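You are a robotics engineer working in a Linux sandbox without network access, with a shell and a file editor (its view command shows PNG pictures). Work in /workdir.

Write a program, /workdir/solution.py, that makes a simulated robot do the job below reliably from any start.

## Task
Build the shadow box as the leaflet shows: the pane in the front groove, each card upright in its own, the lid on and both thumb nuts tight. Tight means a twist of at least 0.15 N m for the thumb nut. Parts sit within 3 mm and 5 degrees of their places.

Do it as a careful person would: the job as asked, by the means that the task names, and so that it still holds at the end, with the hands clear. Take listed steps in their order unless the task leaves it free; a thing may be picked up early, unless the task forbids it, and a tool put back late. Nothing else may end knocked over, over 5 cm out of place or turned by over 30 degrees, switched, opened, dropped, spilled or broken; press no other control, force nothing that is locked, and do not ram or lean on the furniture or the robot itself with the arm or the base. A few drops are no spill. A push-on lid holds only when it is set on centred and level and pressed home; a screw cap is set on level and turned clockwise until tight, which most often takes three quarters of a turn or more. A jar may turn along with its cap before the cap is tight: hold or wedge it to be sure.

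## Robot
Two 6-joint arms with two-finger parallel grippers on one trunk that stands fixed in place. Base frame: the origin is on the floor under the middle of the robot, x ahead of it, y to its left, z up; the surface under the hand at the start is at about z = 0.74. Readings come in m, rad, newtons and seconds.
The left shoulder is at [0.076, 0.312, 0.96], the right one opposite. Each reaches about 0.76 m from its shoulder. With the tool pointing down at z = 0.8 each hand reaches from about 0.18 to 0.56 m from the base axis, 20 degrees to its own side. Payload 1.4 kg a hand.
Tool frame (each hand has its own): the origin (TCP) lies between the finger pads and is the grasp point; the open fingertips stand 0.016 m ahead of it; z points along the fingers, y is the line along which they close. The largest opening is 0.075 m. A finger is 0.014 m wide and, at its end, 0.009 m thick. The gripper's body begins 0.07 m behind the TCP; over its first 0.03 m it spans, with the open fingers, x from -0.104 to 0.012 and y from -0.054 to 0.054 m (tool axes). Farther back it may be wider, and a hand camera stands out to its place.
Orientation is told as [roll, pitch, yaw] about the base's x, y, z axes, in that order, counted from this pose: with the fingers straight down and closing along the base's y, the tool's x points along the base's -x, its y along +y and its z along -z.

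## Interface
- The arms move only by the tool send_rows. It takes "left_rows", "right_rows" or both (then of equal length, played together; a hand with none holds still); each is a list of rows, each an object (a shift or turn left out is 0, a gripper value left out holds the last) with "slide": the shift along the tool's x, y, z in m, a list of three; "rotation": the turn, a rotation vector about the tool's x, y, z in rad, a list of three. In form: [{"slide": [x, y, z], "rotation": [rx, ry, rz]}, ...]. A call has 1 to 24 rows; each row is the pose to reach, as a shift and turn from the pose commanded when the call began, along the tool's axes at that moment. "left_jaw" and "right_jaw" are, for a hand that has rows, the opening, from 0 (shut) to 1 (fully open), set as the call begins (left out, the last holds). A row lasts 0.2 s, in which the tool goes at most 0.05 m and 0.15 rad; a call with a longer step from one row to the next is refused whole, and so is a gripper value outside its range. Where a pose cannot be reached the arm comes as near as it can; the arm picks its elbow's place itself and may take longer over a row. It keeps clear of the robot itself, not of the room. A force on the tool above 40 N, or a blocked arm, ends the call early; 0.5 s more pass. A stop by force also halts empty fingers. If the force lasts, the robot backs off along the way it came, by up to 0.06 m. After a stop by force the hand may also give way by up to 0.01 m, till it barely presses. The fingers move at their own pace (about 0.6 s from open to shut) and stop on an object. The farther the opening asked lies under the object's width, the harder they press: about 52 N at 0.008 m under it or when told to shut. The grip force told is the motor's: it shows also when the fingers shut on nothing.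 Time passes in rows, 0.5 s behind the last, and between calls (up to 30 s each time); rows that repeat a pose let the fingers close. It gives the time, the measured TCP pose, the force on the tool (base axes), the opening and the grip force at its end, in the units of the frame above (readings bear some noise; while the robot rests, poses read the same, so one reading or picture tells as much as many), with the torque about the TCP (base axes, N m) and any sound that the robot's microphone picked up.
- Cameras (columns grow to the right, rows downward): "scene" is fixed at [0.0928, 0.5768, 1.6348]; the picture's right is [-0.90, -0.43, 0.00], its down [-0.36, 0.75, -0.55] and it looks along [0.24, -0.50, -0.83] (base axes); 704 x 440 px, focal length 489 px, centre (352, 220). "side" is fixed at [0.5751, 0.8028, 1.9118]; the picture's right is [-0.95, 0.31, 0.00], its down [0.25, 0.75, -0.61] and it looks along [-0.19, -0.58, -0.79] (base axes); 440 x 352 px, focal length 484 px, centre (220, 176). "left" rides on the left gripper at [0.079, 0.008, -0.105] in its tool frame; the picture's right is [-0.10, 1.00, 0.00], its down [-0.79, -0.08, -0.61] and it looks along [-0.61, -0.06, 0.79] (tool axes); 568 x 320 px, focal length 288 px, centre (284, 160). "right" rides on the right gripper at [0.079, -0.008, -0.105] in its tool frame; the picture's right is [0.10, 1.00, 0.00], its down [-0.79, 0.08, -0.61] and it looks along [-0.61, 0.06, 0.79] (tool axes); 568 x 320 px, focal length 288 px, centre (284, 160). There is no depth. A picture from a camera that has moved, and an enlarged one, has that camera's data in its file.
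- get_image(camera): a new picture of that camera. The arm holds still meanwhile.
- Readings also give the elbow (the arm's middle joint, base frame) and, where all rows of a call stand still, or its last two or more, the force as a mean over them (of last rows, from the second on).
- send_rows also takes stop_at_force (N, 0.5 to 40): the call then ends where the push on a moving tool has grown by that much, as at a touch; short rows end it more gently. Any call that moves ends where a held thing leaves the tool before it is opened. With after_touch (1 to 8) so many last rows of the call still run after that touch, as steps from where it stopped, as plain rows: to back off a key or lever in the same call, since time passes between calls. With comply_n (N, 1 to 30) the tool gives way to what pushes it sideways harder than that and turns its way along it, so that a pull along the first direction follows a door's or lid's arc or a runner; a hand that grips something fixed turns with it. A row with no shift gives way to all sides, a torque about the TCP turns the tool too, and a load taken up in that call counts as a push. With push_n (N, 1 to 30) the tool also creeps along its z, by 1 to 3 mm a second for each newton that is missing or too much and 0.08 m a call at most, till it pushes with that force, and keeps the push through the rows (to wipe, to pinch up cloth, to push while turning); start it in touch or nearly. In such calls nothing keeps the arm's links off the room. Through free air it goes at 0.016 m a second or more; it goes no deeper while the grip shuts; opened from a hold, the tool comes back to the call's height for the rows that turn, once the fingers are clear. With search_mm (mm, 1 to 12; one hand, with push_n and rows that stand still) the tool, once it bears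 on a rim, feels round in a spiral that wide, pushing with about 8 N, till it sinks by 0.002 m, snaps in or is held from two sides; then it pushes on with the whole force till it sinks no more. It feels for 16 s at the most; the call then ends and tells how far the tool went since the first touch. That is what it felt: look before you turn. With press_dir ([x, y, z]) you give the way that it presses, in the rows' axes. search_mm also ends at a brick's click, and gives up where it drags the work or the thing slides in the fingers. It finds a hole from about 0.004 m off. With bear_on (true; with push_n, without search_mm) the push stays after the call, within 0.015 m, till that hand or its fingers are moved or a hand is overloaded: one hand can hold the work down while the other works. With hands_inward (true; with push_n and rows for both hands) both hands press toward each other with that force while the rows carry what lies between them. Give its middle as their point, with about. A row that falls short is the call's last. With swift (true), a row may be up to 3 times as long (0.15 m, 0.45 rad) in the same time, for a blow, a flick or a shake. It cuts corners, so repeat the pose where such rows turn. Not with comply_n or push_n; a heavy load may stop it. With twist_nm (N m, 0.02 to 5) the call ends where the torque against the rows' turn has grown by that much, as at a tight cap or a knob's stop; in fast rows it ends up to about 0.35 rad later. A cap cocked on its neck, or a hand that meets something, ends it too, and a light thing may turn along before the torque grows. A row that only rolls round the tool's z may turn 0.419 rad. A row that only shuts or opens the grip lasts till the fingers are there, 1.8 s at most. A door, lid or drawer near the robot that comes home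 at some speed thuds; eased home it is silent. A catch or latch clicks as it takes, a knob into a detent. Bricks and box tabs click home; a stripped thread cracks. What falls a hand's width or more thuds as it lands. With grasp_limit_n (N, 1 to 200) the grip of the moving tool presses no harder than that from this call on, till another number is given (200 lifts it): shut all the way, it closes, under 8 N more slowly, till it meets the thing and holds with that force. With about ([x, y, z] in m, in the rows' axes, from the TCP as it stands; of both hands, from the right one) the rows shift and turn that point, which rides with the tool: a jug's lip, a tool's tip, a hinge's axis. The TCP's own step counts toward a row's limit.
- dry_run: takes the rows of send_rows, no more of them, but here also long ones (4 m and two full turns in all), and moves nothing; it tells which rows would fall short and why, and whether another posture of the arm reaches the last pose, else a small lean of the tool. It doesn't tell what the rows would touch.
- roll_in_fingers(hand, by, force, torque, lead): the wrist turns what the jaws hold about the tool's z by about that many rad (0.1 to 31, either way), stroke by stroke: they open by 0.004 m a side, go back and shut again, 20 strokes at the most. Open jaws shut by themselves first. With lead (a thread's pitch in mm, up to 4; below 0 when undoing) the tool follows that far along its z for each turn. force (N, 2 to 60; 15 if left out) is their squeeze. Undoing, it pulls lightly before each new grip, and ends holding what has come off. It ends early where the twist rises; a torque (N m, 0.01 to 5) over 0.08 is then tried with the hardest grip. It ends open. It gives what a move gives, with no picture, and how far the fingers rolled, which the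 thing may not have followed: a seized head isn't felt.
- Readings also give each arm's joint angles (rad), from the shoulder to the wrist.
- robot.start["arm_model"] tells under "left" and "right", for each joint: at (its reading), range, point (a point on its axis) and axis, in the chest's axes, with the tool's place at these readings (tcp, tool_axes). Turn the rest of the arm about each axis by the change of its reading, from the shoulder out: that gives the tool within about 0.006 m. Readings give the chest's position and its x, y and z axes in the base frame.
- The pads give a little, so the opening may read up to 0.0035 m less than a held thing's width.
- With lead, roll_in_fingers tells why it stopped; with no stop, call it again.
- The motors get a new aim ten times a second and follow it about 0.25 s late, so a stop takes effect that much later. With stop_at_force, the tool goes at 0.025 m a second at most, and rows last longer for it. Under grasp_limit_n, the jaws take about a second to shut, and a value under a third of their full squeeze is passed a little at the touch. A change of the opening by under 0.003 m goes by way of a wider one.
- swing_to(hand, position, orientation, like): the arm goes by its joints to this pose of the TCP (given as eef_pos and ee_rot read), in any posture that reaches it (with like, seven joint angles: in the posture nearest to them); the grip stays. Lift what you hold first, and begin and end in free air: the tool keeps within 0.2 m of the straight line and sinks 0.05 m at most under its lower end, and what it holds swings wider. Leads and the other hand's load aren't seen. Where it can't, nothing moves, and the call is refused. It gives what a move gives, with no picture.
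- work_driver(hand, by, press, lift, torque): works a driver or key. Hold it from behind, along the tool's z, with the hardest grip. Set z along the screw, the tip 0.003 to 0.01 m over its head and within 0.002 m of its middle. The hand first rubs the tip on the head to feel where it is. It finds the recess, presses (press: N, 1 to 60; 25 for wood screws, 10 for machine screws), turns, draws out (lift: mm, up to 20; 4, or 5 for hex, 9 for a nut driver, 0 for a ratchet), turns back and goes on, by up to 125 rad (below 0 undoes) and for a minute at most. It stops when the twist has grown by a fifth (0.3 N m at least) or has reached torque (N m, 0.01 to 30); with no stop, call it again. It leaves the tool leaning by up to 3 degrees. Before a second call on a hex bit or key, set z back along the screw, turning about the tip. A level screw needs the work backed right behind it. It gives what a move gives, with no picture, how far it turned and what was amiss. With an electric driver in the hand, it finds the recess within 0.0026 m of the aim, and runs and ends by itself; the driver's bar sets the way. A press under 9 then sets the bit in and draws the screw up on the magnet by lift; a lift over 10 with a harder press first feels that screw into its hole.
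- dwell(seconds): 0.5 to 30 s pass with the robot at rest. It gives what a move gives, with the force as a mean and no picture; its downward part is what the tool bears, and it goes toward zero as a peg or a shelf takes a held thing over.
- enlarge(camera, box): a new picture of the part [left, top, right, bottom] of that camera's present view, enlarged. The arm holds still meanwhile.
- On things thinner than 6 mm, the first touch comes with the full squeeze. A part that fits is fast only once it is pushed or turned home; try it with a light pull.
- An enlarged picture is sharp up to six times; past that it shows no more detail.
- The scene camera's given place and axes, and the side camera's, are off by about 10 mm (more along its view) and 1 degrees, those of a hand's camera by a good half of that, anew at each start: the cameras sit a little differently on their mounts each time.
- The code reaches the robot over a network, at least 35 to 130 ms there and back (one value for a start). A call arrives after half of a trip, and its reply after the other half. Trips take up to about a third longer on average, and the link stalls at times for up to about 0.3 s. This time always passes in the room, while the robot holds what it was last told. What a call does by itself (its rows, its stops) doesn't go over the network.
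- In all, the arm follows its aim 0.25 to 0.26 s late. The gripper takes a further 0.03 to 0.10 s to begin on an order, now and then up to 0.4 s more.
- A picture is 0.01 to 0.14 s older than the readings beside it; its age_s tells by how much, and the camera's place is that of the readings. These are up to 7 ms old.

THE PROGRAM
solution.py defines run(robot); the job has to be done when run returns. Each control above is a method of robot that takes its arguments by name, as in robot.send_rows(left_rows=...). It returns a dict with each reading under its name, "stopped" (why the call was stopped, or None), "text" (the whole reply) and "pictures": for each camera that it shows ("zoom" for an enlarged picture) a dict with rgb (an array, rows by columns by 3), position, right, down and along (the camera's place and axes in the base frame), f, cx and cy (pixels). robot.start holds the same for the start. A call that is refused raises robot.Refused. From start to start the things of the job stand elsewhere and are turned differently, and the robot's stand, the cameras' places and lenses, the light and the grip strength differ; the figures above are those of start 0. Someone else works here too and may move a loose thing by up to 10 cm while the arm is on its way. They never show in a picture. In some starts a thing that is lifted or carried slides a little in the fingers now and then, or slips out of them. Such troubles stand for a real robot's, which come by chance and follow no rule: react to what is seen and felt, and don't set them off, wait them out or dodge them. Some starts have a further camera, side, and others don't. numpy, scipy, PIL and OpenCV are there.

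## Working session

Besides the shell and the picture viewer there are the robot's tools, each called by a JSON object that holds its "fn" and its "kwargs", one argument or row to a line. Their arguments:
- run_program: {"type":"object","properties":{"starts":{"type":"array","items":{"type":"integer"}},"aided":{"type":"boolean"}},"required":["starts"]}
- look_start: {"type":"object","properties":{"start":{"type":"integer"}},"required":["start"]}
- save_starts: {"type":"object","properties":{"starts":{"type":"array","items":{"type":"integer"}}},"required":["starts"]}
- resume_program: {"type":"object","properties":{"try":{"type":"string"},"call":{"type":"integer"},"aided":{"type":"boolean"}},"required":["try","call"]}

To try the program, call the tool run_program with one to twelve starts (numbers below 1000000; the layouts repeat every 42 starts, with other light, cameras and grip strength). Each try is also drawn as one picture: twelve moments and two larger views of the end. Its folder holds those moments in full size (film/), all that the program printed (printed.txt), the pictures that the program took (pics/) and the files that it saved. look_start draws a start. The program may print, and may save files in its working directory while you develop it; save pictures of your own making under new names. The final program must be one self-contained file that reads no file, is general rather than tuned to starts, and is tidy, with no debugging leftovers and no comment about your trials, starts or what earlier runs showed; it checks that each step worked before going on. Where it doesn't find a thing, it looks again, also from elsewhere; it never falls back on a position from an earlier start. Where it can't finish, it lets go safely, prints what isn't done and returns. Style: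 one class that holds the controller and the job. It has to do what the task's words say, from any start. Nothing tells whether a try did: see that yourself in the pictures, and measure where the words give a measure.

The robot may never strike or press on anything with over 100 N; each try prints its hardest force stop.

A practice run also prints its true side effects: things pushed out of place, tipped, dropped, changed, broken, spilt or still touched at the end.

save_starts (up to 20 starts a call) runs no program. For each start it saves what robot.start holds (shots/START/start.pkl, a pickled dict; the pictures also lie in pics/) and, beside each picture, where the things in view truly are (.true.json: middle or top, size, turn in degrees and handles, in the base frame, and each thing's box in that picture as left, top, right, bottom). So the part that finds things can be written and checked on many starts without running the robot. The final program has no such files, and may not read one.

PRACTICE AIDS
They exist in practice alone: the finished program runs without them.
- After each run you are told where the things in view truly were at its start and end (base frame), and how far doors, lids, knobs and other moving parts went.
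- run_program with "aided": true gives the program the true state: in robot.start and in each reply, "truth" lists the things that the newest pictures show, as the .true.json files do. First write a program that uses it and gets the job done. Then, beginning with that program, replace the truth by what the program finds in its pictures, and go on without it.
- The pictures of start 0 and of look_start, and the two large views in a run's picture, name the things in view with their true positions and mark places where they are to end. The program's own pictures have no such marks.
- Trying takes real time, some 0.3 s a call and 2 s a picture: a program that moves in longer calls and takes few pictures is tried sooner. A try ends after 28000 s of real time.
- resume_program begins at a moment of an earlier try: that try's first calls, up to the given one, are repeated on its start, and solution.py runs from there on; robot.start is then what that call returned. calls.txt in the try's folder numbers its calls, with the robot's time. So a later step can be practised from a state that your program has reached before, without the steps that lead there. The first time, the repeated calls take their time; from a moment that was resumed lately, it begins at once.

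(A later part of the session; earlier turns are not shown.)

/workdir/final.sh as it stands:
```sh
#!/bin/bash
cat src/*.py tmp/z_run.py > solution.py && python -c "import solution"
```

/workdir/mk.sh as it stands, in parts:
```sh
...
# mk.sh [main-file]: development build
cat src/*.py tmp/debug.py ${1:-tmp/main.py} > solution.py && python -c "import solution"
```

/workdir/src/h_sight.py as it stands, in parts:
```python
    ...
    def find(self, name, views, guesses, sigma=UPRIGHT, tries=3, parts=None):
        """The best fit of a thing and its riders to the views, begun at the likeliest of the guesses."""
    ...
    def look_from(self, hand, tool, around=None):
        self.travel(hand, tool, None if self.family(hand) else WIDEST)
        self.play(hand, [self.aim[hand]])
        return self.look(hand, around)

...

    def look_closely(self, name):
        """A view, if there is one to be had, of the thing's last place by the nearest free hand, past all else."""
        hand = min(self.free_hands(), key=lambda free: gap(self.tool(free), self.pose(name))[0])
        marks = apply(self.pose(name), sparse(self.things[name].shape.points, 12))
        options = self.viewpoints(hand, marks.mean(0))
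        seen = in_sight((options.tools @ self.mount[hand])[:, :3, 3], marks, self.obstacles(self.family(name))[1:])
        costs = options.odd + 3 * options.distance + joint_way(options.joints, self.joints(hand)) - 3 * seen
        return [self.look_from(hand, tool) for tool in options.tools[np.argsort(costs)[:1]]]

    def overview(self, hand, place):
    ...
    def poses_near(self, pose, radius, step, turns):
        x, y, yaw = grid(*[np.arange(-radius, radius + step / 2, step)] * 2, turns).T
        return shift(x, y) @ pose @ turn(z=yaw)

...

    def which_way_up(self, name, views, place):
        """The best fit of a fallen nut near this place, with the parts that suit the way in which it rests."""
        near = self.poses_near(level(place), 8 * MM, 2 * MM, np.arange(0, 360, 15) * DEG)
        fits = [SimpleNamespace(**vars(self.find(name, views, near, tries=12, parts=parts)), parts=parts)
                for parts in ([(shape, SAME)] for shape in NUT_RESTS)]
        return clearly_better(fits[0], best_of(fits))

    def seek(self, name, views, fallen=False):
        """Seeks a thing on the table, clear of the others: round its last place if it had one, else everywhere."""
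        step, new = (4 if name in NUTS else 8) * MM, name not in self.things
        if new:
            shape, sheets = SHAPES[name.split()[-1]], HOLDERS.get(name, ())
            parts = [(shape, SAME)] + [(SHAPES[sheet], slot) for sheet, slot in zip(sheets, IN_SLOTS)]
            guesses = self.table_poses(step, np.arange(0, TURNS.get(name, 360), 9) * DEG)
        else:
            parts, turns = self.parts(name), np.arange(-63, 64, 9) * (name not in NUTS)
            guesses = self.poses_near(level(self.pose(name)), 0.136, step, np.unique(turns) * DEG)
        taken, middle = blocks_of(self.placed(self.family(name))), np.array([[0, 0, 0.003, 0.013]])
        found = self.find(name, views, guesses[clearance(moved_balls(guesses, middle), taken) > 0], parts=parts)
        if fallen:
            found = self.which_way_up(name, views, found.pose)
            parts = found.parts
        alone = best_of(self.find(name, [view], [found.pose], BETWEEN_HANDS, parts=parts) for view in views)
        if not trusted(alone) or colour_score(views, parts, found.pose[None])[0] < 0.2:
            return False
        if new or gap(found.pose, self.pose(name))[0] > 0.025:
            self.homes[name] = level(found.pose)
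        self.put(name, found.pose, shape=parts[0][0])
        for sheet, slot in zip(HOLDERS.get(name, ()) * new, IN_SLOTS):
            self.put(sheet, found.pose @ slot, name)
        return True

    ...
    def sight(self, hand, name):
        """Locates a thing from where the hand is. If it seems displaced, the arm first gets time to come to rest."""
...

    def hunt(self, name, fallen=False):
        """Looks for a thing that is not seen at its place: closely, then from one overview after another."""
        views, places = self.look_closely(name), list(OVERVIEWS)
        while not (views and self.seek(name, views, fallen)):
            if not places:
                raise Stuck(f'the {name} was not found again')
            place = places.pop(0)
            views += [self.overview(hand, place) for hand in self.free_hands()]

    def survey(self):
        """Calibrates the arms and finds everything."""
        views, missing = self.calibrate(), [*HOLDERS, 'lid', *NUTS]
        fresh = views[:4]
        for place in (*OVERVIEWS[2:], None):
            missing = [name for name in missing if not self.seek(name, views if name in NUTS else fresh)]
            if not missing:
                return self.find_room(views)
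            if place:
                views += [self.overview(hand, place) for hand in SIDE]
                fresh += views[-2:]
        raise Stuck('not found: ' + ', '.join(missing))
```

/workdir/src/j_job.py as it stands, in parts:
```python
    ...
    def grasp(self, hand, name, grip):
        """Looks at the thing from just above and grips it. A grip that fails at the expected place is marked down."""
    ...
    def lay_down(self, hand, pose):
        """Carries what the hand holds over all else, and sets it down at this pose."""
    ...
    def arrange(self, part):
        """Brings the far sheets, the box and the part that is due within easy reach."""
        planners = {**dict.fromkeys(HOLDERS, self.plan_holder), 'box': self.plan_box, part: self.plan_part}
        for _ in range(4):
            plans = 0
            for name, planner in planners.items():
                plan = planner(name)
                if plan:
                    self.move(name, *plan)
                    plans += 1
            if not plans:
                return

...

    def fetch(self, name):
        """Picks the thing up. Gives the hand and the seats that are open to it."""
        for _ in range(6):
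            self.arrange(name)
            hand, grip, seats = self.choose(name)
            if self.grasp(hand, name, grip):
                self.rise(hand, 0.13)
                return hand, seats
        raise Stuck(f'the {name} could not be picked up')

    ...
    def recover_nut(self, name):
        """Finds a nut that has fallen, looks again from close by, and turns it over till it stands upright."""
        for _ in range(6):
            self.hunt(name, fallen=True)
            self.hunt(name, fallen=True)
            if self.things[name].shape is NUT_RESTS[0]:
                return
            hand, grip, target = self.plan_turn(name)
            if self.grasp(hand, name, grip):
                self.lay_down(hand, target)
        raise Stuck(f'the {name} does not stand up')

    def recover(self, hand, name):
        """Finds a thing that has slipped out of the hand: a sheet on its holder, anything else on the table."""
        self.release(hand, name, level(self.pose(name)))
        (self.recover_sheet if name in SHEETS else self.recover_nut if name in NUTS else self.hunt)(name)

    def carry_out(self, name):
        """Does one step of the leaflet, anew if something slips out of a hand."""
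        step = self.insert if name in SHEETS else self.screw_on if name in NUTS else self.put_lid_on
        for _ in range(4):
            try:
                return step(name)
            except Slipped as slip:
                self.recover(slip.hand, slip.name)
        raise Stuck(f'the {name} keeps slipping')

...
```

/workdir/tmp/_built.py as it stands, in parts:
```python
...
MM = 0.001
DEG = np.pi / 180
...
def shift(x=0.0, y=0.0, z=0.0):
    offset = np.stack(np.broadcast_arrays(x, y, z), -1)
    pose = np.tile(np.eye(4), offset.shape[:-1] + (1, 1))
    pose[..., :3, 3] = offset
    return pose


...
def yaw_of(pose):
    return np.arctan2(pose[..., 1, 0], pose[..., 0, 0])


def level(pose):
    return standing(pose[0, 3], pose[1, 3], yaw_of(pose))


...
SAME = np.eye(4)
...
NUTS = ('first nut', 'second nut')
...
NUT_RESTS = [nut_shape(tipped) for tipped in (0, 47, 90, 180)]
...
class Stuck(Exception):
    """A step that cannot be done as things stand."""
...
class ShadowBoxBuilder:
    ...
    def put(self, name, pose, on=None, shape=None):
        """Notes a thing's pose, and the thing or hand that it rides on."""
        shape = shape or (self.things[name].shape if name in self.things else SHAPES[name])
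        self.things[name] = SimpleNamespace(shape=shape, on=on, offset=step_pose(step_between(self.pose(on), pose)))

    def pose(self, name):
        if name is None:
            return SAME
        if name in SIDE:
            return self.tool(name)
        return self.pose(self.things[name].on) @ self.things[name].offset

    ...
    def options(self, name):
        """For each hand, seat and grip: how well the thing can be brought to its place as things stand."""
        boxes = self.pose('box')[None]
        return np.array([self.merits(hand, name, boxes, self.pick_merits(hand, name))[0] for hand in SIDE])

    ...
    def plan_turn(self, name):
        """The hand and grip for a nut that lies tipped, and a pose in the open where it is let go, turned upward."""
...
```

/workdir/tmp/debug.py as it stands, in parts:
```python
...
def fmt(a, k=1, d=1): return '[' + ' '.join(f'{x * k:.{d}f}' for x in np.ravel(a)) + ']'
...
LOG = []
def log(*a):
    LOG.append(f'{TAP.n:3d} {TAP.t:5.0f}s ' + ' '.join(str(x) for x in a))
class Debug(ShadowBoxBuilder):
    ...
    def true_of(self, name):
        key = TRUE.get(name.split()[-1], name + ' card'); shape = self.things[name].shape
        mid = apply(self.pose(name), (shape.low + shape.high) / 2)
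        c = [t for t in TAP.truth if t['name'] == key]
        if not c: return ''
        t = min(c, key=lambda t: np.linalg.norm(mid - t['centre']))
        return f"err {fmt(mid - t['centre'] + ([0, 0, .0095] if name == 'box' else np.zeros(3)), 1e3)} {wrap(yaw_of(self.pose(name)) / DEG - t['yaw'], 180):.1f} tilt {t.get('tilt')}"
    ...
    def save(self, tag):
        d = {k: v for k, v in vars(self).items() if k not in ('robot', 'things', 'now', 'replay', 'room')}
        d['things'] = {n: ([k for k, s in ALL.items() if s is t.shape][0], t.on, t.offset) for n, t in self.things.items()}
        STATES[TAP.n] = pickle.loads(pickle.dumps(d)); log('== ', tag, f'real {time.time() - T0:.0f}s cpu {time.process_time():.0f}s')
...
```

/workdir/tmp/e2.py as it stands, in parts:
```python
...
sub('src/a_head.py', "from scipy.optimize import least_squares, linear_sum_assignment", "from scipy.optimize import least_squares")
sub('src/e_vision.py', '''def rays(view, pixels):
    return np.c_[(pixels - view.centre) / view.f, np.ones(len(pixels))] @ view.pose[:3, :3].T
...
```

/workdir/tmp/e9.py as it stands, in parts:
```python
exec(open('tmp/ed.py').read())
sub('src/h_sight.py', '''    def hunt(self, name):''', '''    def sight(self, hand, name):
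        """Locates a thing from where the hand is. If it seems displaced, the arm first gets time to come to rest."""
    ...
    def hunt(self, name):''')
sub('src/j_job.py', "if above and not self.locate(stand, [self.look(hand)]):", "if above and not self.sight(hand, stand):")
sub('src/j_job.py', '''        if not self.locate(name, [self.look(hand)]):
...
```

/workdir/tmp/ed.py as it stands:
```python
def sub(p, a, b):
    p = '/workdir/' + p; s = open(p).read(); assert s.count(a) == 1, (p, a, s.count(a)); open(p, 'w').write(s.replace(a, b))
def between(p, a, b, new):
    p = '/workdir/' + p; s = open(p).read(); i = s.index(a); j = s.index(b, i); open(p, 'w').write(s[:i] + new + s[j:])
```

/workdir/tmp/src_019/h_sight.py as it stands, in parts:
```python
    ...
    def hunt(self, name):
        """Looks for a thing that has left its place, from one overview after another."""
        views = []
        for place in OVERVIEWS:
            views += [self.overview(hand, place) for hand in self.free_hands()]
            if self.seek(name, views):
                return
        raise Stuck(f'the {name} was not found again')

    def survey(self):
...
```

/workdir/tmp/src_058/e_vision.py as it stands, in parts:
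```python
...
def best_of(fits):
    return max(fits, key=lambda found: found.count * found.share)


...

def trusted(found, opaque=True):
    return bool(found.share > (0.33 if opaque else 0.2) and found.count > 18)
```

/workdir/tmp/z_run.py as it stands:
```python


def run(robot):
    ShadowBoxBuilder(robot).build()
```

View /workdir/tmp/a.png

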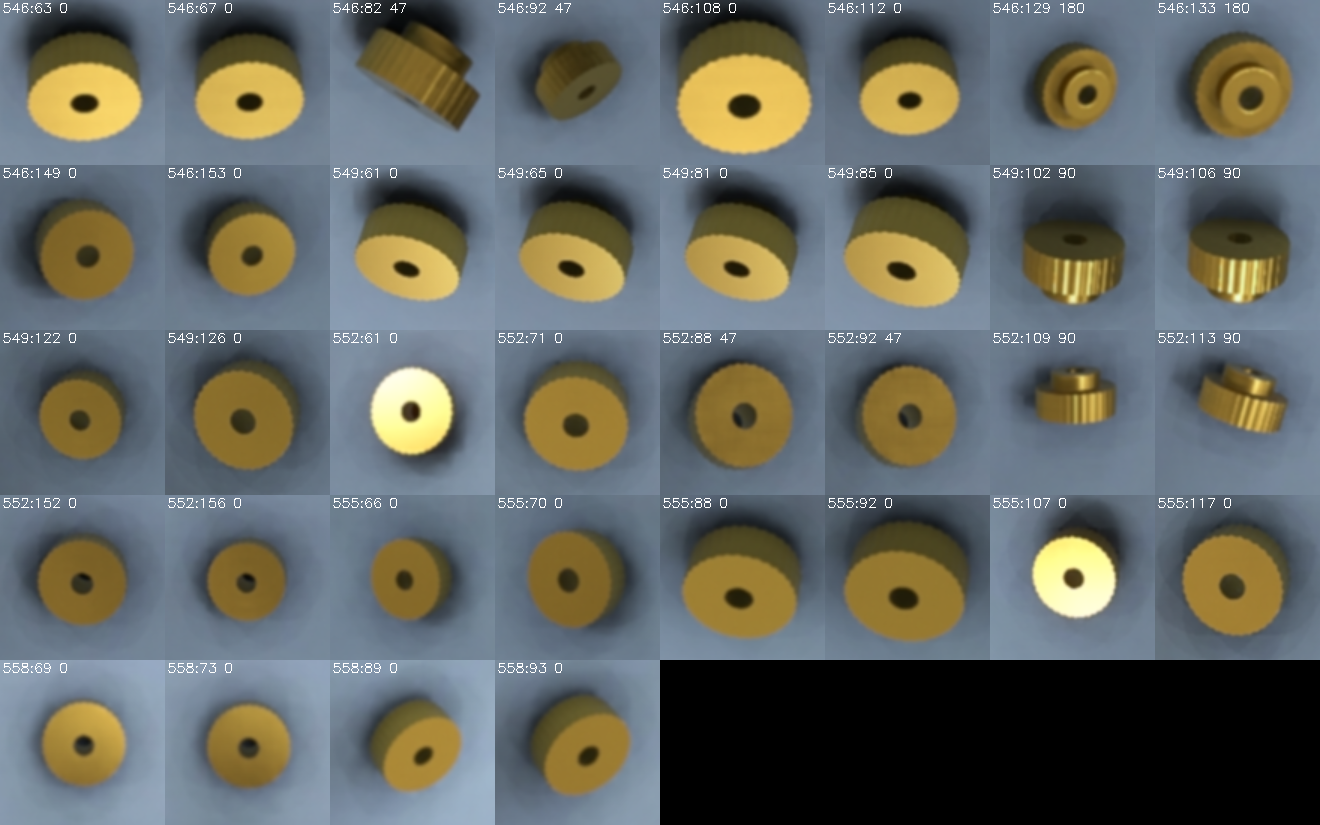

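```bash
cd /workdir && cat > /tmp/e3.py <<'EOF'
exec(open('tmp/ed.py').read())
between('src/h_sight.py', '    def which_way_up(self', '    def seek(self', '')
sub('src/h_sight.py', '''        if fallen:
            found = self.which_way_up(name, views, found.pose)
            parts = found.parts
''', '')
sub('src/h_sight.py', 'def seek(self, name, views, fallen=False):', 'def seek(self, name, views, strict=True):')
sub('src/h_sight.py', 'if not trusted(alone) or', 'if not trusted(alone, strict) or')
sub('src/h_sight.py', 'def hunt(self, name, fallen=False):', 'def hunt(self, name, strict=True):')
sub('src/h_sight.py', 'self.seek(name, views, fallen)):', 'self.seek(name, views, strict)):')
sub('src/e_vision.py', '''def trusted(found, opaque=True):
    return bool(found.share > (0.33 if opaque else 0.2) and found.count > 18)''', '''def trusted(found, strict=True):
    """Whether enough edges match. Fewer do for a clear thing, or one whose shape is only roughly known."""
    return bool(found.share > (0.33 if strict else 0.2) and found.count > 18)''')
sub('src/h_sight.py', '''    def look_closely(self, name):
        """A view, if there is one to be had, of the thing's last place by the nearest free hand, past all else."""''',
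'''    def look_closely(self, name, count=1):
        """Views from different sides, if any are to be had, of the thing's last place by the nearest free hand."""''')
sub('src/h_sight.py', '''        return [self.look_from(hand, tool) for tool in options.tools[np.argsort(costs)[:1]]]
''', '''        views = []
        for _ in range(min(count, len(costs))):
            best = costs.argmin()
            views.append(self.look_from(hand, options.tools[best]))
            costs += 12 * np.maximum(options.sight @ options.sight[best] - 0.8, 0)
        return views
''')
sub('src/h_sight.py', '''    def survey(self):''', '''    def examine(self, name):
        """Looks at a fallen nut from two sides, and notes in which way it rests."""
        views = self.look_closely(name, 2)
        near = self.poses_near(level(self.pose(name)), 18 * MM, 3 * MM, np.arange(0, 360, 15) * DEG)
        fits = [[self.find(name, [view], near, tries=12, parts=[(rest, SAME)]) for view in views] for rest in NUT_RESTS]
        best = np.argmax([sum(found.count * found.share for found in row) for row in fits])
        if any(map(trusted, fits[best])):
            self.put(name, best_of(fits[best]).pose, shape=NUT_RESTS[best])

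    def survey(self):''')
sub('src/j_job.py', '''        """Finds a nut that has fallen, looks again from close by, and turns it over till it stands upright."""
        for _ in range(6):
            self.hunt(name, fallen=True)
            self.hunt(name, fallen=True)
''', '''        """Finds a nut that has fallen, and turns it over till it stands upright."""
        for _ in range(6):
            self.put(name, self.pose(name), shape=NUT_RESTS[0])
            self.hunt(name, strict=False)
            self.examine(name)
''')
between('src/j_job.py', '        for _ in range(4):\n            try:\n                return step(name)', '        raise Stuck(f\'the {name} keeps', '''        lost = None
        for _ in range(5):
            try:
                if lost:
                    self.recover(lost.hand, lost.name)
                return step(name)
            except Slipped as slip:
                lost = slip
''')
between('tmp/debug.py', '    def hunt(self, name, fallen', '    def fetch(self, name)', '''    def hunt(self, name, strict=True): log('HUNT', name); self.save('h'); LOG.pop(); super().hunt(name, strict)
    def seek(self, name, views, strict=True):
        r = super().seek(name, views, strict); log('  SEEK', name, r); return r
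    def examine(self, name):
        self.save('e'); LOG.pop(); k = len(LOG); super().examine(name)
        log('  REST', [s is self.things[name].shape for s in NUT_RESTS].index(True), f'yaw {yaw_of(self.pose(name)) / DEG:.0f}', self.true_of(name), '|', ' '.join(l.split('share ')[1].split(' [')[0].replace(' n ', '/') for l in LOG[k:] if ' find ' in l))
''')
EOF
python /tmp/e3.py
cat > tmp/m_tumble.py <<'EOF'
def tumble(b, name, drop):
    b.put(name, b.pose(name), shape=NUT_RESTS[-1])
    hand, grip, target = b.plan_turn(name)
    log('TUMBLE', name, hand, fmt(target[:3, 3], 1, 3))
    if b.grasp(hand, name, grip): b.lay_down(hand, shift(z=drop) @ target)
def main(b):
    b.survey()
    for name, drop in zip(NUTS * 2, (0.04, 0.025, 0.015, 0.05)):
        try:
            tumble(b, name, drop); log('RECOVER', name); b.recover_nut(name)
        except Stuck as e:
            log('STUCK', e); b.put(name, b.pose(name), shape=NUT_RESTS[0])
    log('DONE')
EOF
./mk.sh tmp/m_tumble.py && awk 'length>120' src/*.py; grep -A12 "grasped True" runs/059_start561/log.txt | cut -c1-170 | head -9
```

```text
 51   107s   grasped True w 24.5
 52   109s     slide r [0.0 0.0 100.0] left [2.1 0.7 -1.3][-0.3 0.0 0.3] F [0.6 0.1 -1.4] w 24.5
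 54   117s     travel r [0.286 -0.183 0.799] left [2.7 -0.4 -1.9] room 0.18 free 32 w 14.3
 55   118s   ! send_rows | heard: thud stopped in row 1 (right hand): the held thing left the tool; the commanded pose is now the measured one
 55   118s SLIPPED ['first nut']
 55   118s ==  slipped real 189s cpu 56s
 56   118s [{'name': 'thumb nut', 'centre': [0.915, -0.019, 0.056], 'size': [0.026, 0.026, 0.014], 'yaw': 155.0, 'tilt': 97, 'foot_top_z': [0.038, 0.075]}, {'name': 'thum
 56   118s Traceback (most recent call last):
  File "solution.py", line 2099, in run
```

{"fn": "run_program", "kwargs": {
  "starts": [547,550,553,556,559,562],
  "aided": true
}}

```text
start 547: the program ran to its end; ended at 391 s after 176 calls; force stops 0; side effects: none; picture: runs/060_start547/film.png
truly, at the start (base frame, m): box frame middle [0.434, -0.051, 0.808], turned 159.0 degrees; front pane middle [0.318, -0.272, 0.796], turned -94.0 degrees; snow card middle [0.44, 0.175, 0.796], turned -87.0 degrees; fir card middle [0.366, -0.276, 0.796], turned -94.0 degrees; village card middle [0.392, 0.173, 0.796], turned -87.0 degrees; hill card middle [0.414, -0.279, 0.796], turned -94.0 degrees; mountain card middle [0.488, 0.178, 0.796], turned -87.0 degrees; sky card middle [0.462, -0.282, 0.796], turned -94.0 degrees; backing card middle [0.536, 0.18, 0.796], turned -87.0 degrees; frame lid middle [0.236, 0.252, 0.753], turned -97.0 degrees; thumb nut middle [0.248, -0.152, 0.747], turned -2.0 degrees; thumb nut middle [0.252, -0.235, 0.747], turned 62.0 degrees; ribbon reel middle [0.285, 0.555, 0.749], turned -80.0 degrees; card holder middle [0.39, -0.277, 0.754], turned -94.0 degrees; red mailer right inner wall middle [0.293, 0.685, 0.741], turned to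 -0.0 degrees (shut 90.0, open 0.0); red mailer right wall top middle [0.293, 0.715, 0.741], turned to -0.0 degrees (shut 90.0, open 0.0)
truly, at the end (base frame, m): box frame middle [0.434, -0.051, 0.808], turned 159.0 degrees; front pane middle [0.318, -0.272, 0.796], turned -94.0 degrees; snow card middle [0.44, 0.175, 0.796], turned -87.0 degrees; fir card middle [0.366, -0.276, 0.796], turned -94.0 degrees; village card middle [0.392, 0.173, 0.796], turned -87.0 degrees; hill card middle [0.414, -0.279, 0.796], turned -94.0 degrees; mountain card middle [0.488, 0.178, 0.796], turned -87.0 degrees; sky card middle [0.462, -0.282, 0.796], turned -94.0 degrees; backing card middle [0.536, 0.18, 0.796], turned -87.0 degrees; frame lid middle [0.236, 0.252, 0.753], turned -97.0 degrees; thumb nut middle [0.363, 0.294, 0.747], turned 107.0 degrees; thumb nut middle [0.265, -0.064, 0.747], turned 171.0 degrees; card holder middle [0.464, 0.177, 0.754], turned -87.0 degrees; card holder middle [0.39, -0.277, 0.754], turned -94.0 degrees; shadow box leaflet middle [0.699, -0.012, 0.873], turned -95.0 degrees
truly, parts that move: red mailer right inner wall turns from 90 (shut) to 0 (open) degrees: -0 at the start, -0 to -0 on the way, -0 at the end; red mailer right wall top turns from 90 (shut) to 0 (open) degrees: -0 at the start, -0 to -0 on the way, -0 at the end

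start 550: the program ran to its end; ended at 534 s after 257 calls; force stops 0; side effects: none; picture: runs/060_start550/film.png
truly, at the start (base frame, m): box frame middle [0.442, -0.026, 0.808], turned 91.0 degrees; front pane middle [0.47, -0.284, 0.796], turned -78.0 degrees; snow card middle [0.547, 0.203, 0.796], turned -97.0 degrees; fir card middle [0.517, -0.275, 0.796], turned -78.0 degrees; village card middle [0.5, 0.209, 0.796], turned -97.0 degrees; hill card middle [0.564, -0.265, 0.796], turned -78.0 degrees; mountain card middle [0.595, 0.197, 0.796], turned -97.0 degrees; sky card middle [0.611, -0.255, 0.796], turned -78.0 degrees; backing card middle [0.643, 0.191, 0.796], turned -97.0 degrees; frame lid middle [0.359, 0.229, 0.753], turned -97.0 degrees; thumb nut middle [0.283, -0.085, 0.747], turned 65.0 degrees; thumb nut middle [0.291, -0.163, 0.747], turned 71.0 degrees; ribbon reel middle [0.385, 0.555, 0.749], turned -80.0 degrees; red mailer right inner wall middle [0.393, 0.685, 0.741], turned to -0.0 degrees (shut 90.0, open 0.0); red mailer right wall top middle [0.393, 0.715, 0.741], turned to -0.0 degrees (shut 90.0, open 0.0); red mailer right front ear middle [0.315, 0.755, 0.741], turned to -0.0 degrees (shut 90.0, open 0.0)
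truly, at the end (base frame, m): box frame middle [0.442, -0.026, 0.808], turned 91.0 degrees; front pane middle [0.47, -0.284, 0.796], turned -78.0 degrees; snow card middle [0.547, 0.203, 0.796], turned -97.0 degrees; fir card middle [0.517, -0.275, 0.796], turned -78.0 degrees; village card middle [0.5, 0.209, 0.796], turned -97.0 degrees; hill card middle [0.564, -0.265, 0.796], turned -78.0 degrees; mountain card middle [0.595, 0.197, 0.796], turned -97.0 degrees; sky card middle [0.611, -0.255, 0.796], turned -78.0 degrees; backing card middle [0.643, 0.191, 0.796], turned -97.0 degrees; frame lid middle [0.359, 0.229, 0.753], turned -97.0 degrees; thumb nut middle [0.282, -0.057, 0.747], turned -177.0 degrees; thumb nut middle [0.265, 0.069, 0.747], turned -58.0 degrees; card holder middle [0.54, -0.27, 0.754], turned -78.0 degrees
truly, parts that move: red mailer right inner wall turns from 90 (shut) to 0 (open) degrees: -0 at the start, -0 to -0 on the way, -0 at the end; red mailer right wall top turns from 90 (shut) to 0 (open) degrees: -0 at the start, -0 to -0 on the way, -0 at the end; red mailer right front ear turns from 90 (shut) to 0 (open) degrees: -0 at the start, -0 to -0 on the way, -0 at the end

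start 553: the program ran to its end; ended at 353 s after 166 calls; force stops 0; side effects: none; picture: runs/060_start553/film.png
truly, at the start (base frame, m): box frame middle [0.414, -0.076, 0.808], turned 107.0 degrees; front pane middle [0.434, -0.308, 0.796], turned -96.0 degrees; snow card middle [0.496, 0.207, 0.796], turned -64.0 degrees; fir card middle [0.481, -0.313, 0.796], turned -96.0 degrees; village card middle [0.453, 0.186, 0.796], turned -64.0 degrees; hill card middle [0.529, -0.318, 0.796], turned -96.0 degrees; mountain card middle [0.539, 0.228, 0.796], turned -64.0 degrees; sky card middle [0.577, -0.323, 0.796], turned -96.0 degrees; backing card middle [0.582, 0.249, 0.796], turned -64.0 degrees; frame lid middle [0.337, 0.138, 0.753], turned -90.0 degrees; thumb nut middle [0.3, -0.231, 0.747], turned 54.0 degrees; thumb nut middle [0.367, -0.268, 0.747], turned 70.0 degrees; ribbon reel middle [0.385, 0.505, 0.749], turned -80.0 degrees; red mailer right inner wall middle [0.393, 0.635, 0.741], turned to -0.0 degrees (shut 90.0, open 0.0); red mailer right wall top middle [0.393, 0.665, 0.741], turned to -0.0 degrees (shut 90.0, open 0.0); red mailer right front ear middle [0.315, 0.704, 0.741], turned to -0.0 degrees (shut 90.0, open 0.0)
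truly, at the end (base frame, m): box frame middle [0.414, -0.076, 0.808], turned 107.0 degrees; front pane middle [0.434, -0.308, 0.796], turned -96.0 degrees; snow card middle [0.496, 0.207, 0.796], turned -64.0 degrees; fir card middle [0.481, -0.313, 0.796], turned -96.0 degrees; village card middle [0.453, 0.186, 0.796], turned -64.0 degrees; hill card middle [0.529, -0.318, 0.796], turned -96.0 degrees; mountain card middle [0.539, 0.228, 0.796], turned -64.0 degrees; sky card middle [0.577, -0.323, 0.796], turned -96.0 degrees; backing card middle [0.582, 0.249, 0.796], turned -64.0 degrees; frame lid middle [0.337, 0.138, 0.753], turned -90.0 degrees; thumb nut middle [0.327, 0.296, 0.747], turned -160.0 degrees; thumb nut middle [0.266, -0.118, 0.747], turned 127.0 degrees; card holder middle [0.517, 0.218, 0.754], turned -64.0 degrees; ribbon reel middle [0.385, 0.505, 0.749], turned -80.0 degrees; card holder middle [0.505, -0.316, 0.754], turned -96.0 degrees; red mailer right inner wall middle [0.393, 0.635, 0.741], turned to -0.0 degrees (shut 90.0, open 0.0)
truly, parts that move: red mailer right inner wall turns from 90 (shut) to 0 (open) degrees: -0 at the start, -0 to -0 on the way, -0 at the end; red mailer right wall top turns from 90 (shut) to 0 (open) degrees: -0 at the start, -0 to -0 on the way, -0 at the end; red mailer right front ear turns from 90 (shut) to 0 (open) degrees: -0 at the start, -0 to -0 on the way, -0 at the end; red mailer right outer wall turns from 90 (shut) to 0 (open) degrees: -0 at the start, -0 to -0 on the way, -0 at the end

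start 556: the program ran to its end; ended at 275 s after 133 calls; force stops 0; side effects: none; picture: runs/060_start556/film.png
truly, at the start (base frame, m): box frame middle [0.434, -0.131, 0.808], turned -179.0 degrees; front pane middle [0.429, -0.376, 0.796], turned -84.0 degrees; snow card middle [0.511, 0.093, 0.796], turned -73.0 degrees; fir card middle [0.477, -0.371, 0.796], turned -84.0 degrees; village card middle [0.465, 0.078, 0.796], turned -73.0 degrees; hill card middle [0.525, -0.366, 0.796], turned -84.0 degrees; mountain card middle [0.557, 0.107, 0.796], turned -73.0 degrees; sky card middle [0.572, -0.36, 0.796], turned -84.0 degrees; backing card middle [0.603, 0.122, 0.796], turned -73.0 degrees; frame lid middle [0.332, 0.157, 0.753], turned -90.0 degrees; thumb nut middle [0.459, -0.249, 0.747], turned 112.0 degrees; thumb nut middle [0.278, -0.353, 0.747], turned 101.0 degrees; ribbon reel middle [0.385, 0.455, 0.749], turned -80.0 degrees; red mailer right inner wall middle [0.393, 0.585, 0.741], turned to -0.0 degrees (shut 90.0, open 0.0); red mailer right wall top middle [0.393, 0.615, 0.741], turned to -0.0 degrees (shut 90.0, open 0.0); red mailer right front ear middle [0.315, 0.655, 0.741], turned to -0.0 degrees (shut 90.0, open 0.0)
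truly, at the end (base frame, m): box frame middle [0.434, -0.131, 0.808], turned -179.0 degrees; front pane middle [0.429, -0.376, 0.796], turned -84.0 degrees; snow card middle [0.511, 0.093, 0.796], turned -73.0 degrees; fir card middle [0.477, -0.371, 0.796], turned -84.0 degrees; village card middle [0.465, 0.078, 0.796], turned -73.0 degrees; hill card middle [0.525, -0.366, 0.796], turned -84.0 degrees; mountain card middle [0.557, 0.107, 0.796], turned -73.0 degrees; sky card middle [0.572, -0.36, 0.796], turned -84.0 degrees; backing card middle [0.603, 0.122, 0.796], turned -73.0 degrees; frame lid middle [0.332, 0.157, 0.753], turned -90.0 degrees; thumb nut middle [0.27, -0.2, 0.747], turned -148.0 degrees; thumb nut middle [0.277, -0.321, 0.747], turned 124.0 degrees; card holder middle [0.501, -0.368, 0.754], turned -84.0 degrees; ribbon reel middle [0.385, 0.455, 0.749], turned -80.0 degrees; card holder middle [0.534, 0.1, 0.754], turned -73.0 degrees
truly, parts that move: red mailer right inner wall turns from 90 (shut) to 0 (open) degrees: -0 at the start, -0 to -0 on the way, -0 at the end; red mailer right wall top turns from 90 (shut) to 0 (open) degrees: -0 at the start, -0 to -0 on the way, -0 at the end; red mailer right front ear turns from 90 (shut) to 0 (open) degrees: -0 at the start, -0 to -0 on the way, -0 at the end

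start 559: the program ran to its end; ended at 323 s after 140 calls; force stops 0; side effects: none; picture: runs/060_start559/film.png
truly, at the start (base frame, m): box frame middle [0.381, -0.111, 0.808], turned -9.0 degrees; front pane middle [0.359, -0.337, 0.796], turned -101.0 degrees; snow card middle [0.418, 0.146, 0.796], turned -78.0 degrees; fir card middle [0.406, -0.346, 0.796], turned -101.0 degrees; village card middle [0.371, 0.136, 0.796], turned -78.0 degrees; hill card middle [0.453, -0.355, 0.796], turned -101.0 degrees; mountain card middle [0.465, 0.157, 0.796], turned -78.0 degrees; sky card middle [0.5, -0.364, 0.796], turned -101.0 degrees; backing card middle [0.512, 0.167, 0.796], turned -78.0 degrees; frame lid middle [0.232, 0.092, 0.753], turned -96.0 degrees; thumb nut middle [0.25, -0.146, 0.747], turned 98.0 degrees; thumb nut middle [0.225, -0.343, 0.747], turned -148.0 degrees; ribbon reel middle [0.285, 0.455, 0.749], turned -80.0 degrees; red mailer right inner wall middle [0.293, 0.585, 0.741], turned to -0.0 degrees (shut 90.0, open 0.0); red mailer right wall top middle [0.293, 0.615, 0.741], turned to -0.0 degrees (shut 90.0, open 0.0); red mailer right outer wall middle [0.293, 0.646, 0.741], turned to -0.0 degrees (shut 90.0, open 0.0)
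truly, at the end (base frame, m): box frame middle [0.381, -0.111, 0.808], turned -9.0 degrees; front pane middle [0.359, -0.337, 0.796], turned -101.0 degrees; snow card middle [0.418, 0.146, 0.796], turned -78.0 degrees; fir card middle [0.406, -0.346, 0.796], turned -101.0 degrees; village card middle [0.371, 0.136, 0.796], turned -78.0 degrees; hill card middle [0.453, -0.355, 0.796], turned -101.0 degrees; mountain card middle [0.465, 0.157, 0.796], turned -78.0 degrees; sky card middle [0.5, -0.364, 0.796], turned -101.0 degrees; backing card middle [0.512, 0.167, 0.796], turned -78.0 degrees; frame lid middle [0.232, 0.092, 0.753], turned -96.0 degrees; thumb nut middle [0.25, -0.146, 0.747], turned 98.0 degrees; thumb nut middle [0.346, 0.294, 0.747], turned -92.0 degrees; ribbon reel middle [0.285, 0.455, 0.749], turned -80.0 degrees; card holder middle [0.442, 0.152, 0.754], turned -78.0 degrees; red mailer right inner wall middle [0.293, 0.585, 0.741], turned to -0.0 degrees (shut 90.0, open 0.0); red mailer right outer wall middle [0.293, 0.646, 0.741], turned to -0.0 degrees (shut 90.0, open 0.0)
truly, parts that move: red mailer right inner wall turns from 90 (shut) to 0 (open) degrees: -0 at the start, -0 to -0 on the way, -0 at the end; red mailer right wall top turns from 90 (shut) to 0 (open) degrees: -0 at the start, -0 to -0 on the way, -0 at the end; red mailer right outer wall turns from 90 (shut) to 0 (open) degrees: -0 at the start, -0 to -0 on the way, -0 at the end

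start 562: the program ran to its end; ended at 280 s after 135 calls; force stops 0; side effects: none; picture: runs/060_start562/film.png
truly, at the start (base frame, m): box frame middle [0.294, -0.062, 0.808], turned 164.0 degrees; front pane middle [0.342, -0.267, 0.796], turned -119.0 degrees; snow card middle [0.449, 0.21, 0.796], turned -126.0 degrees; fir card middle [0.384, -0.29, 0.796], turned -119.0 degrees; village card middle [0.41, 0.238, 0.796], turned -126.0 degrees; hill card middle [0.426, -0.314, 0.796], turned -119.0 degrees; mountain card middle [0.488, 0.182, 0.796], turned -126.0 degrees; sky card middle [0.468, -0.337, 0.796], turned -119.0 degrees; backing card middle [0.527, 0.154, 0.796], turned -126.0 degrees; frame lid middle [0.278, 0.138, 0.753], turned -98.0 degrees; thumb nut middle [0.231, -0.211, 0.747], turned 86.0 degrees; thumb nut middle [0.21, -0.331, 0.747], turned 153.0 degrees; ribbon reel middle [0.285, 0.505, 0.749], turned -80.0 degrees; card holder middle [0.405, -0.302, 0.754], turned -119.0 degrees; red mailer right inner wall middle [0.293, 0.635, 0.741], turned to -0.0 degrees (shut 90.0, open 0.0); red mailer right wall top middle [0.293, 0.665, 0.741], turned to -0.0 degrees (shut 90.0, open 0.0)
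truly, at the end (base frame, m): box frame middle [0.294, -0.062, 0.808], turned 164.0 degrees; front pane middle [0.342, -0.267, 0.796], turned -119.0 degrees; snow card middle [0.449, 0.21, 0.796], turned -126.0 degrees; fir card middle [0.384, -0.29, 0.796], turned -119.0 degrees; village card middle [0.41, 0.238, 0.796], turned -126.0 degrees; hill card middle [0.426, -0.314, 0.796], turned -119.0 degrees; mountain card middle [0.488, 0.182, 0.796], turned -126.0 degrees; sky card middle [0.468, -0.337, 0.796], turned -119.0 degrees; backing card middle [0.527, 0.154, 0.796], turned -126.0 degrees; frame lid middle [0.278, 0.138, 0.753], turned -98.0 degrees; thumb nut middle [0.295, 0.284, 0.747], turned -28.0 degrees; thumb nut middle [0.384, 0.077, 0.747], turned 97.0 degrees; card holder middle [0.469, 0.196, 0.754], turned -126.0 degrees; card holder middle [0.405, -0.302, 0.754], turned -119.0 degrees; shadow box leaflet middle [0.697, -0.145, 0.873], turned -97.0 degrees; ribbon reel middle [0.285, 0.505, 0.749], turned -80.0 degrees
truly, parts that move: red mailer right inner wall turns from 90 (shut) to 0 (open) degrees: -0 at the start, -0 to -0 on the way, -0 at the end; red mailer right wall top turns from 90 (shut) to 0 (open) degrees: -0 at the start, -0 to -0 on the way, -0 at the end
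```

```bash
cd /workdir; for s in 547 550 553 556 559 562; do echo "== $s"; grep -E "TUMBLE|REST|grasped|SLIP|STUCK|!|FAILED|SEEK.*False" runs/060_start$s/log.txt | cut -c1-150 | sed 's/ \+/ /g; s/yaw.*tilt/tilt/' | tail -32; done
```

```text
== 547
 45 62s TUMBLE first nut right [0.259 -0.047 0.752]
 49 107s SEEK first nut False
 56 123s grasped True w 24.3
 74 150s REST 1 tilt 47 | 0.32/29 0.53/48 0.41/43 0.78/74 0.33/35 0.33/36 0.25/29 0.45/54
 74 150s STUCK the first nut lies tipped over out of reach
 74 150s TUMBLE second nut right [0.259 -0.003 0.752]
 81 176s grasped True w 24.3
 98 204s REST 0 tilt 0 | 0.75/72 0.61/54 0.53/46 0.56/52 0.54/50 0.34/36 0.59/67 0.46/54
 98 204s TUMBLE first nut left [0.261 0.057 0.752]
103 228s SEEK first nut False
110 244s grasped True w 22.5
128 273s REST 2 tilt 90 | 0.28/25 0.53/47 0.30/30 0.55/47 0.51/43 0.76/82 0.30/36 0.53/61
133 294s grasped True w 23.0
149 326s REST 0 tilt 0 | 0.79/76 0.37/33 0.45/40 0.37/35 0.44/40 0.24/26 0.62/69 0.29/34
149 326s TUMBLE second nut right [0.259 -0.047 0.752]
153 344s SEEK second nut False
160 361s grasped True w 24.4
176 391s REST 0 tilt 0 | 0.56/50 0.55/50 0.49/45 0.59/55 0.45/47 0.47/48 0.36/42 0.43/52
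== 550
 45 59s TUMBLE first nut right [0.294 -0.197 0.752]
 50 102s grasped True w 24.4
 62 122s SEEK first nut False
 74 139s REST 2 tilt 90 | 0.31/28 0.26/24 0.33/30 0.33/34 0.47/49 0.47/51 0.27/32 0.29/34
 79 157s grasped True w 22.9
 89 173s SEEK first nut False
 95 179s SEEK first nut False
101 185s SEEK first nut False
113 204s REST 2 tilt 90 | 0.41/37 0.27/24 0.48/45 0.33/33 0.68/75 0.47/52 0.44/53 0.26/31
118 223s grasped True w 22.7
134 247s REST 1 tilt 0 | 0.58/51 0.36/33 0.53/49 0.53/48 0.36/38 0.47/48 0.42/49 0.41/49
138 267s SEEK first nut False
141 274s SEEK first nut False
151 291s grasped True w 22.8
156 302s ! send_rows | stopped in row 8 (right hand): the force on the tool changed by as much as was asked; the commanded pose now lies on the ro
167 319s REST 0 tilt 0 | 0.58/51 0.60/54 0.54/50 0.47/42 0.35/36 0.44/46 0.41/48 0.37/44
167 319s TUMBLE second nut right [0.289 -0.093 0.752]
176 350s grasped True w 24.1
191 377s REST 0 tilt 0 | 0.73/72 0.71/65 0.35/31 0.47/41 0.36/32 0.52/48 0.54/58 0.55/61
191 377s TUMBLE first nut right [0.294 -0.197 0.752]
196 398s grasped True w 22.6
211 425s REST 2 tilt 90 | 0.28/25 0.28/24 0.31/28 0.33/33 0.43/45 0.34/37 0.31/37 0.31/36
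217 450s grasped True w 22.8
234 477s REST 0 tilt 0 | 0.51/46 0.60/53 0.50/45 0.57/52 0.50/51 0.37/39 0.41/49 0.42/50
234 477s TUMBLE second nut right [0.289 -0.063 0.752]
242 507s grasped True w 24.6
257 533s REST 0 tilt 0 | 0.76/68 0.73/70 0.58/50 0.60/36 0.60/54 0.48/57 0.57/63 0.58/66
== 553
 45 58s TUMBLE first nut right [0.259 -0.123 0.752]
 51 103s grasped True w 22.6
 67 131s REST 2 tilt 90 | 0.59/53 0.24/22 0.55/46 0.29/27 0.79/74 0.37/40 0.54/61 0.24/28
 72 150s grasped True w 23.2
 90 180s REST 0 tilt 0 | 0.57/50 0.69/62 0.55/50 0.57/51 0.41/43 0.54/55 0.44/52 0.38/45
 90 180s TUMBLE second nut left [0.286 0.283 0.752]
 98 209s grasped True w 24.4
108 236s SEEK second nut False
120 255s REST 0 tilt 0 | 0.66/60 0.72/65 0.59/54 0.63/57 0.40/43 0.52/57 0.52/63 0.44/53
120 255s TUMBLE first nut right [0.259 -0.123 0.752]
125 274s grasped True w 24.3
142 305s REST 0 tilt 0 | 0.75/68 0.37/33 0.57/50 0.49/44 0.57/51 0.45/49 0.56/63 0.38/46
142 305s TUMBLE second nut left [0.294 0.297 0.752]
148 327s grasped True w 22.8
166 353s REST 0 tilt 0 | 0.80/76 0.66/59 0.44/38 0.59/53 0.42/49 0.38/41 0.63/68 0.47/55
== 556
 45 62s TUMBLE first nut right [0.259 -0.303 0.752]
 52 110s grasped True w 24.6
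 70 134s REST 0 tilt 0 | 0.61/54 0.56/52 0.59/53 0.47/43 0.38/40 0.44/47 0.45/52 0.36/44
 70 134s TUMBLE second nut right [0.261 -0.227 0.752]
 75 154s grasped True w 23.0
 91 187s REST 0 tilt 0 | 0.55/49 0.66/61 0.48/48 0.58/53 0.38/41 0.52/52 0.43/52 0.47/56
 91 187s TUMBLE first nut right [0.261 -0.317 0.752]
 96 205s grasped True w 22.9
112 230s REST 0 tilt 0 | 0.66/59 0.03/3 0.52/46 0.03/3 0.49/50 0.03/3 0.36/42 0.02/3
112 230s TUMBLE second nut right [0.259 -0.213 0.752]
117 250s grasped True w 24.4
133 275s REST 0 tilt 0 | 0.64/58 0.56/50 0.49/43 0.49/44 0.44/50 0.43/47 0.49/56 0.38/46
== 559
 46 66s STUCK the first nut lies tipped over out of reach
 46 66s TUMBLE second nut right [0.261 -0.317 0.751]
 51 116s grasped True w 23.0
 66 144s REST 0 tilt 0 | 0.78/70 0.58/52 0.56/53 0.57/51 0.50/56 0.41/44 0.53/63 0.46/55
 66 144s STUCK the first nut lies tipped over out of reach
 66 144s TUMBLE second nut right [0.259 -0.303 0.752]
 72 170s grasped True w 23.5
 88 196s REST 2 tilt 90 | 0.27/24 0.24/22 0.30/31 0.32/33 0.45/47 0.48/53 0.27/32 0.26/31
 94 221s grasped True w 23.0
112 255s REST 2 tilt 90 | 0.23/21 0.34/30 0.28/28 0.34/31 0.44/48 0.41/42 0.25/29 0.32/37
123 288s grasped True w 22.8
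140 323s REST 0 tilt 0 | 0.77/73 0.57/51 0.46/40 0.51/46 0.42/41 0.34/35 0.59/66 0.40/47
== 562
 46 62s TUMBLE first nut right [0.374 0.085 0.752]
 51 107s grasped True w 23.2
 68 136s REST 0 tilt 0 | 0.67/59 0.58/52 0.61/55 0.48/43 0.35/37 0.48/48 0.45/53 0.36/44
 68 136s TUMBLE second nut right [0.444 -0.017 0.752]
 75 160s grasped True w 24.5
 92 189s REST 0 tilt 0 | 0.71/65 0.76/70 0.60/55 0.57/51 0.60/59 0.60/56 0.47/57 0.58/69
 92 189s TUMBLE first nut left [0.314 0.285 0.752]
 97 208s grasped True w 23.9
114 235s REST 0 tilt 0 | 0.57/50 0.57/52 0.56/51 0.45/40 0.39/42 0.46/46 0.47/55 0.36/44
114 235s TUMBLE second nut right [0.386 0.075 0.752]
120 253s grasped True w 24.5
135 280s REST 0 tilt 0 | 0.72/66 0.53/48 0.57/51 0.46/49 0.60/61 0.50/55 0.43/52 0.42/50
```

```bash
cd /workdir && ./final.sh && awk 'length>120' solution.py; python -m pyflakes solution.py 2>/dev/null; wc -l solution.py; cp solution.py tmp/final_061.py; mkdir -p tmp/src_061 && cp src/*.py tmp/src_061/; grep -n -E "open\(|pickle|truth|debug" solution.py | head
```

```text
1979 solution.py
```

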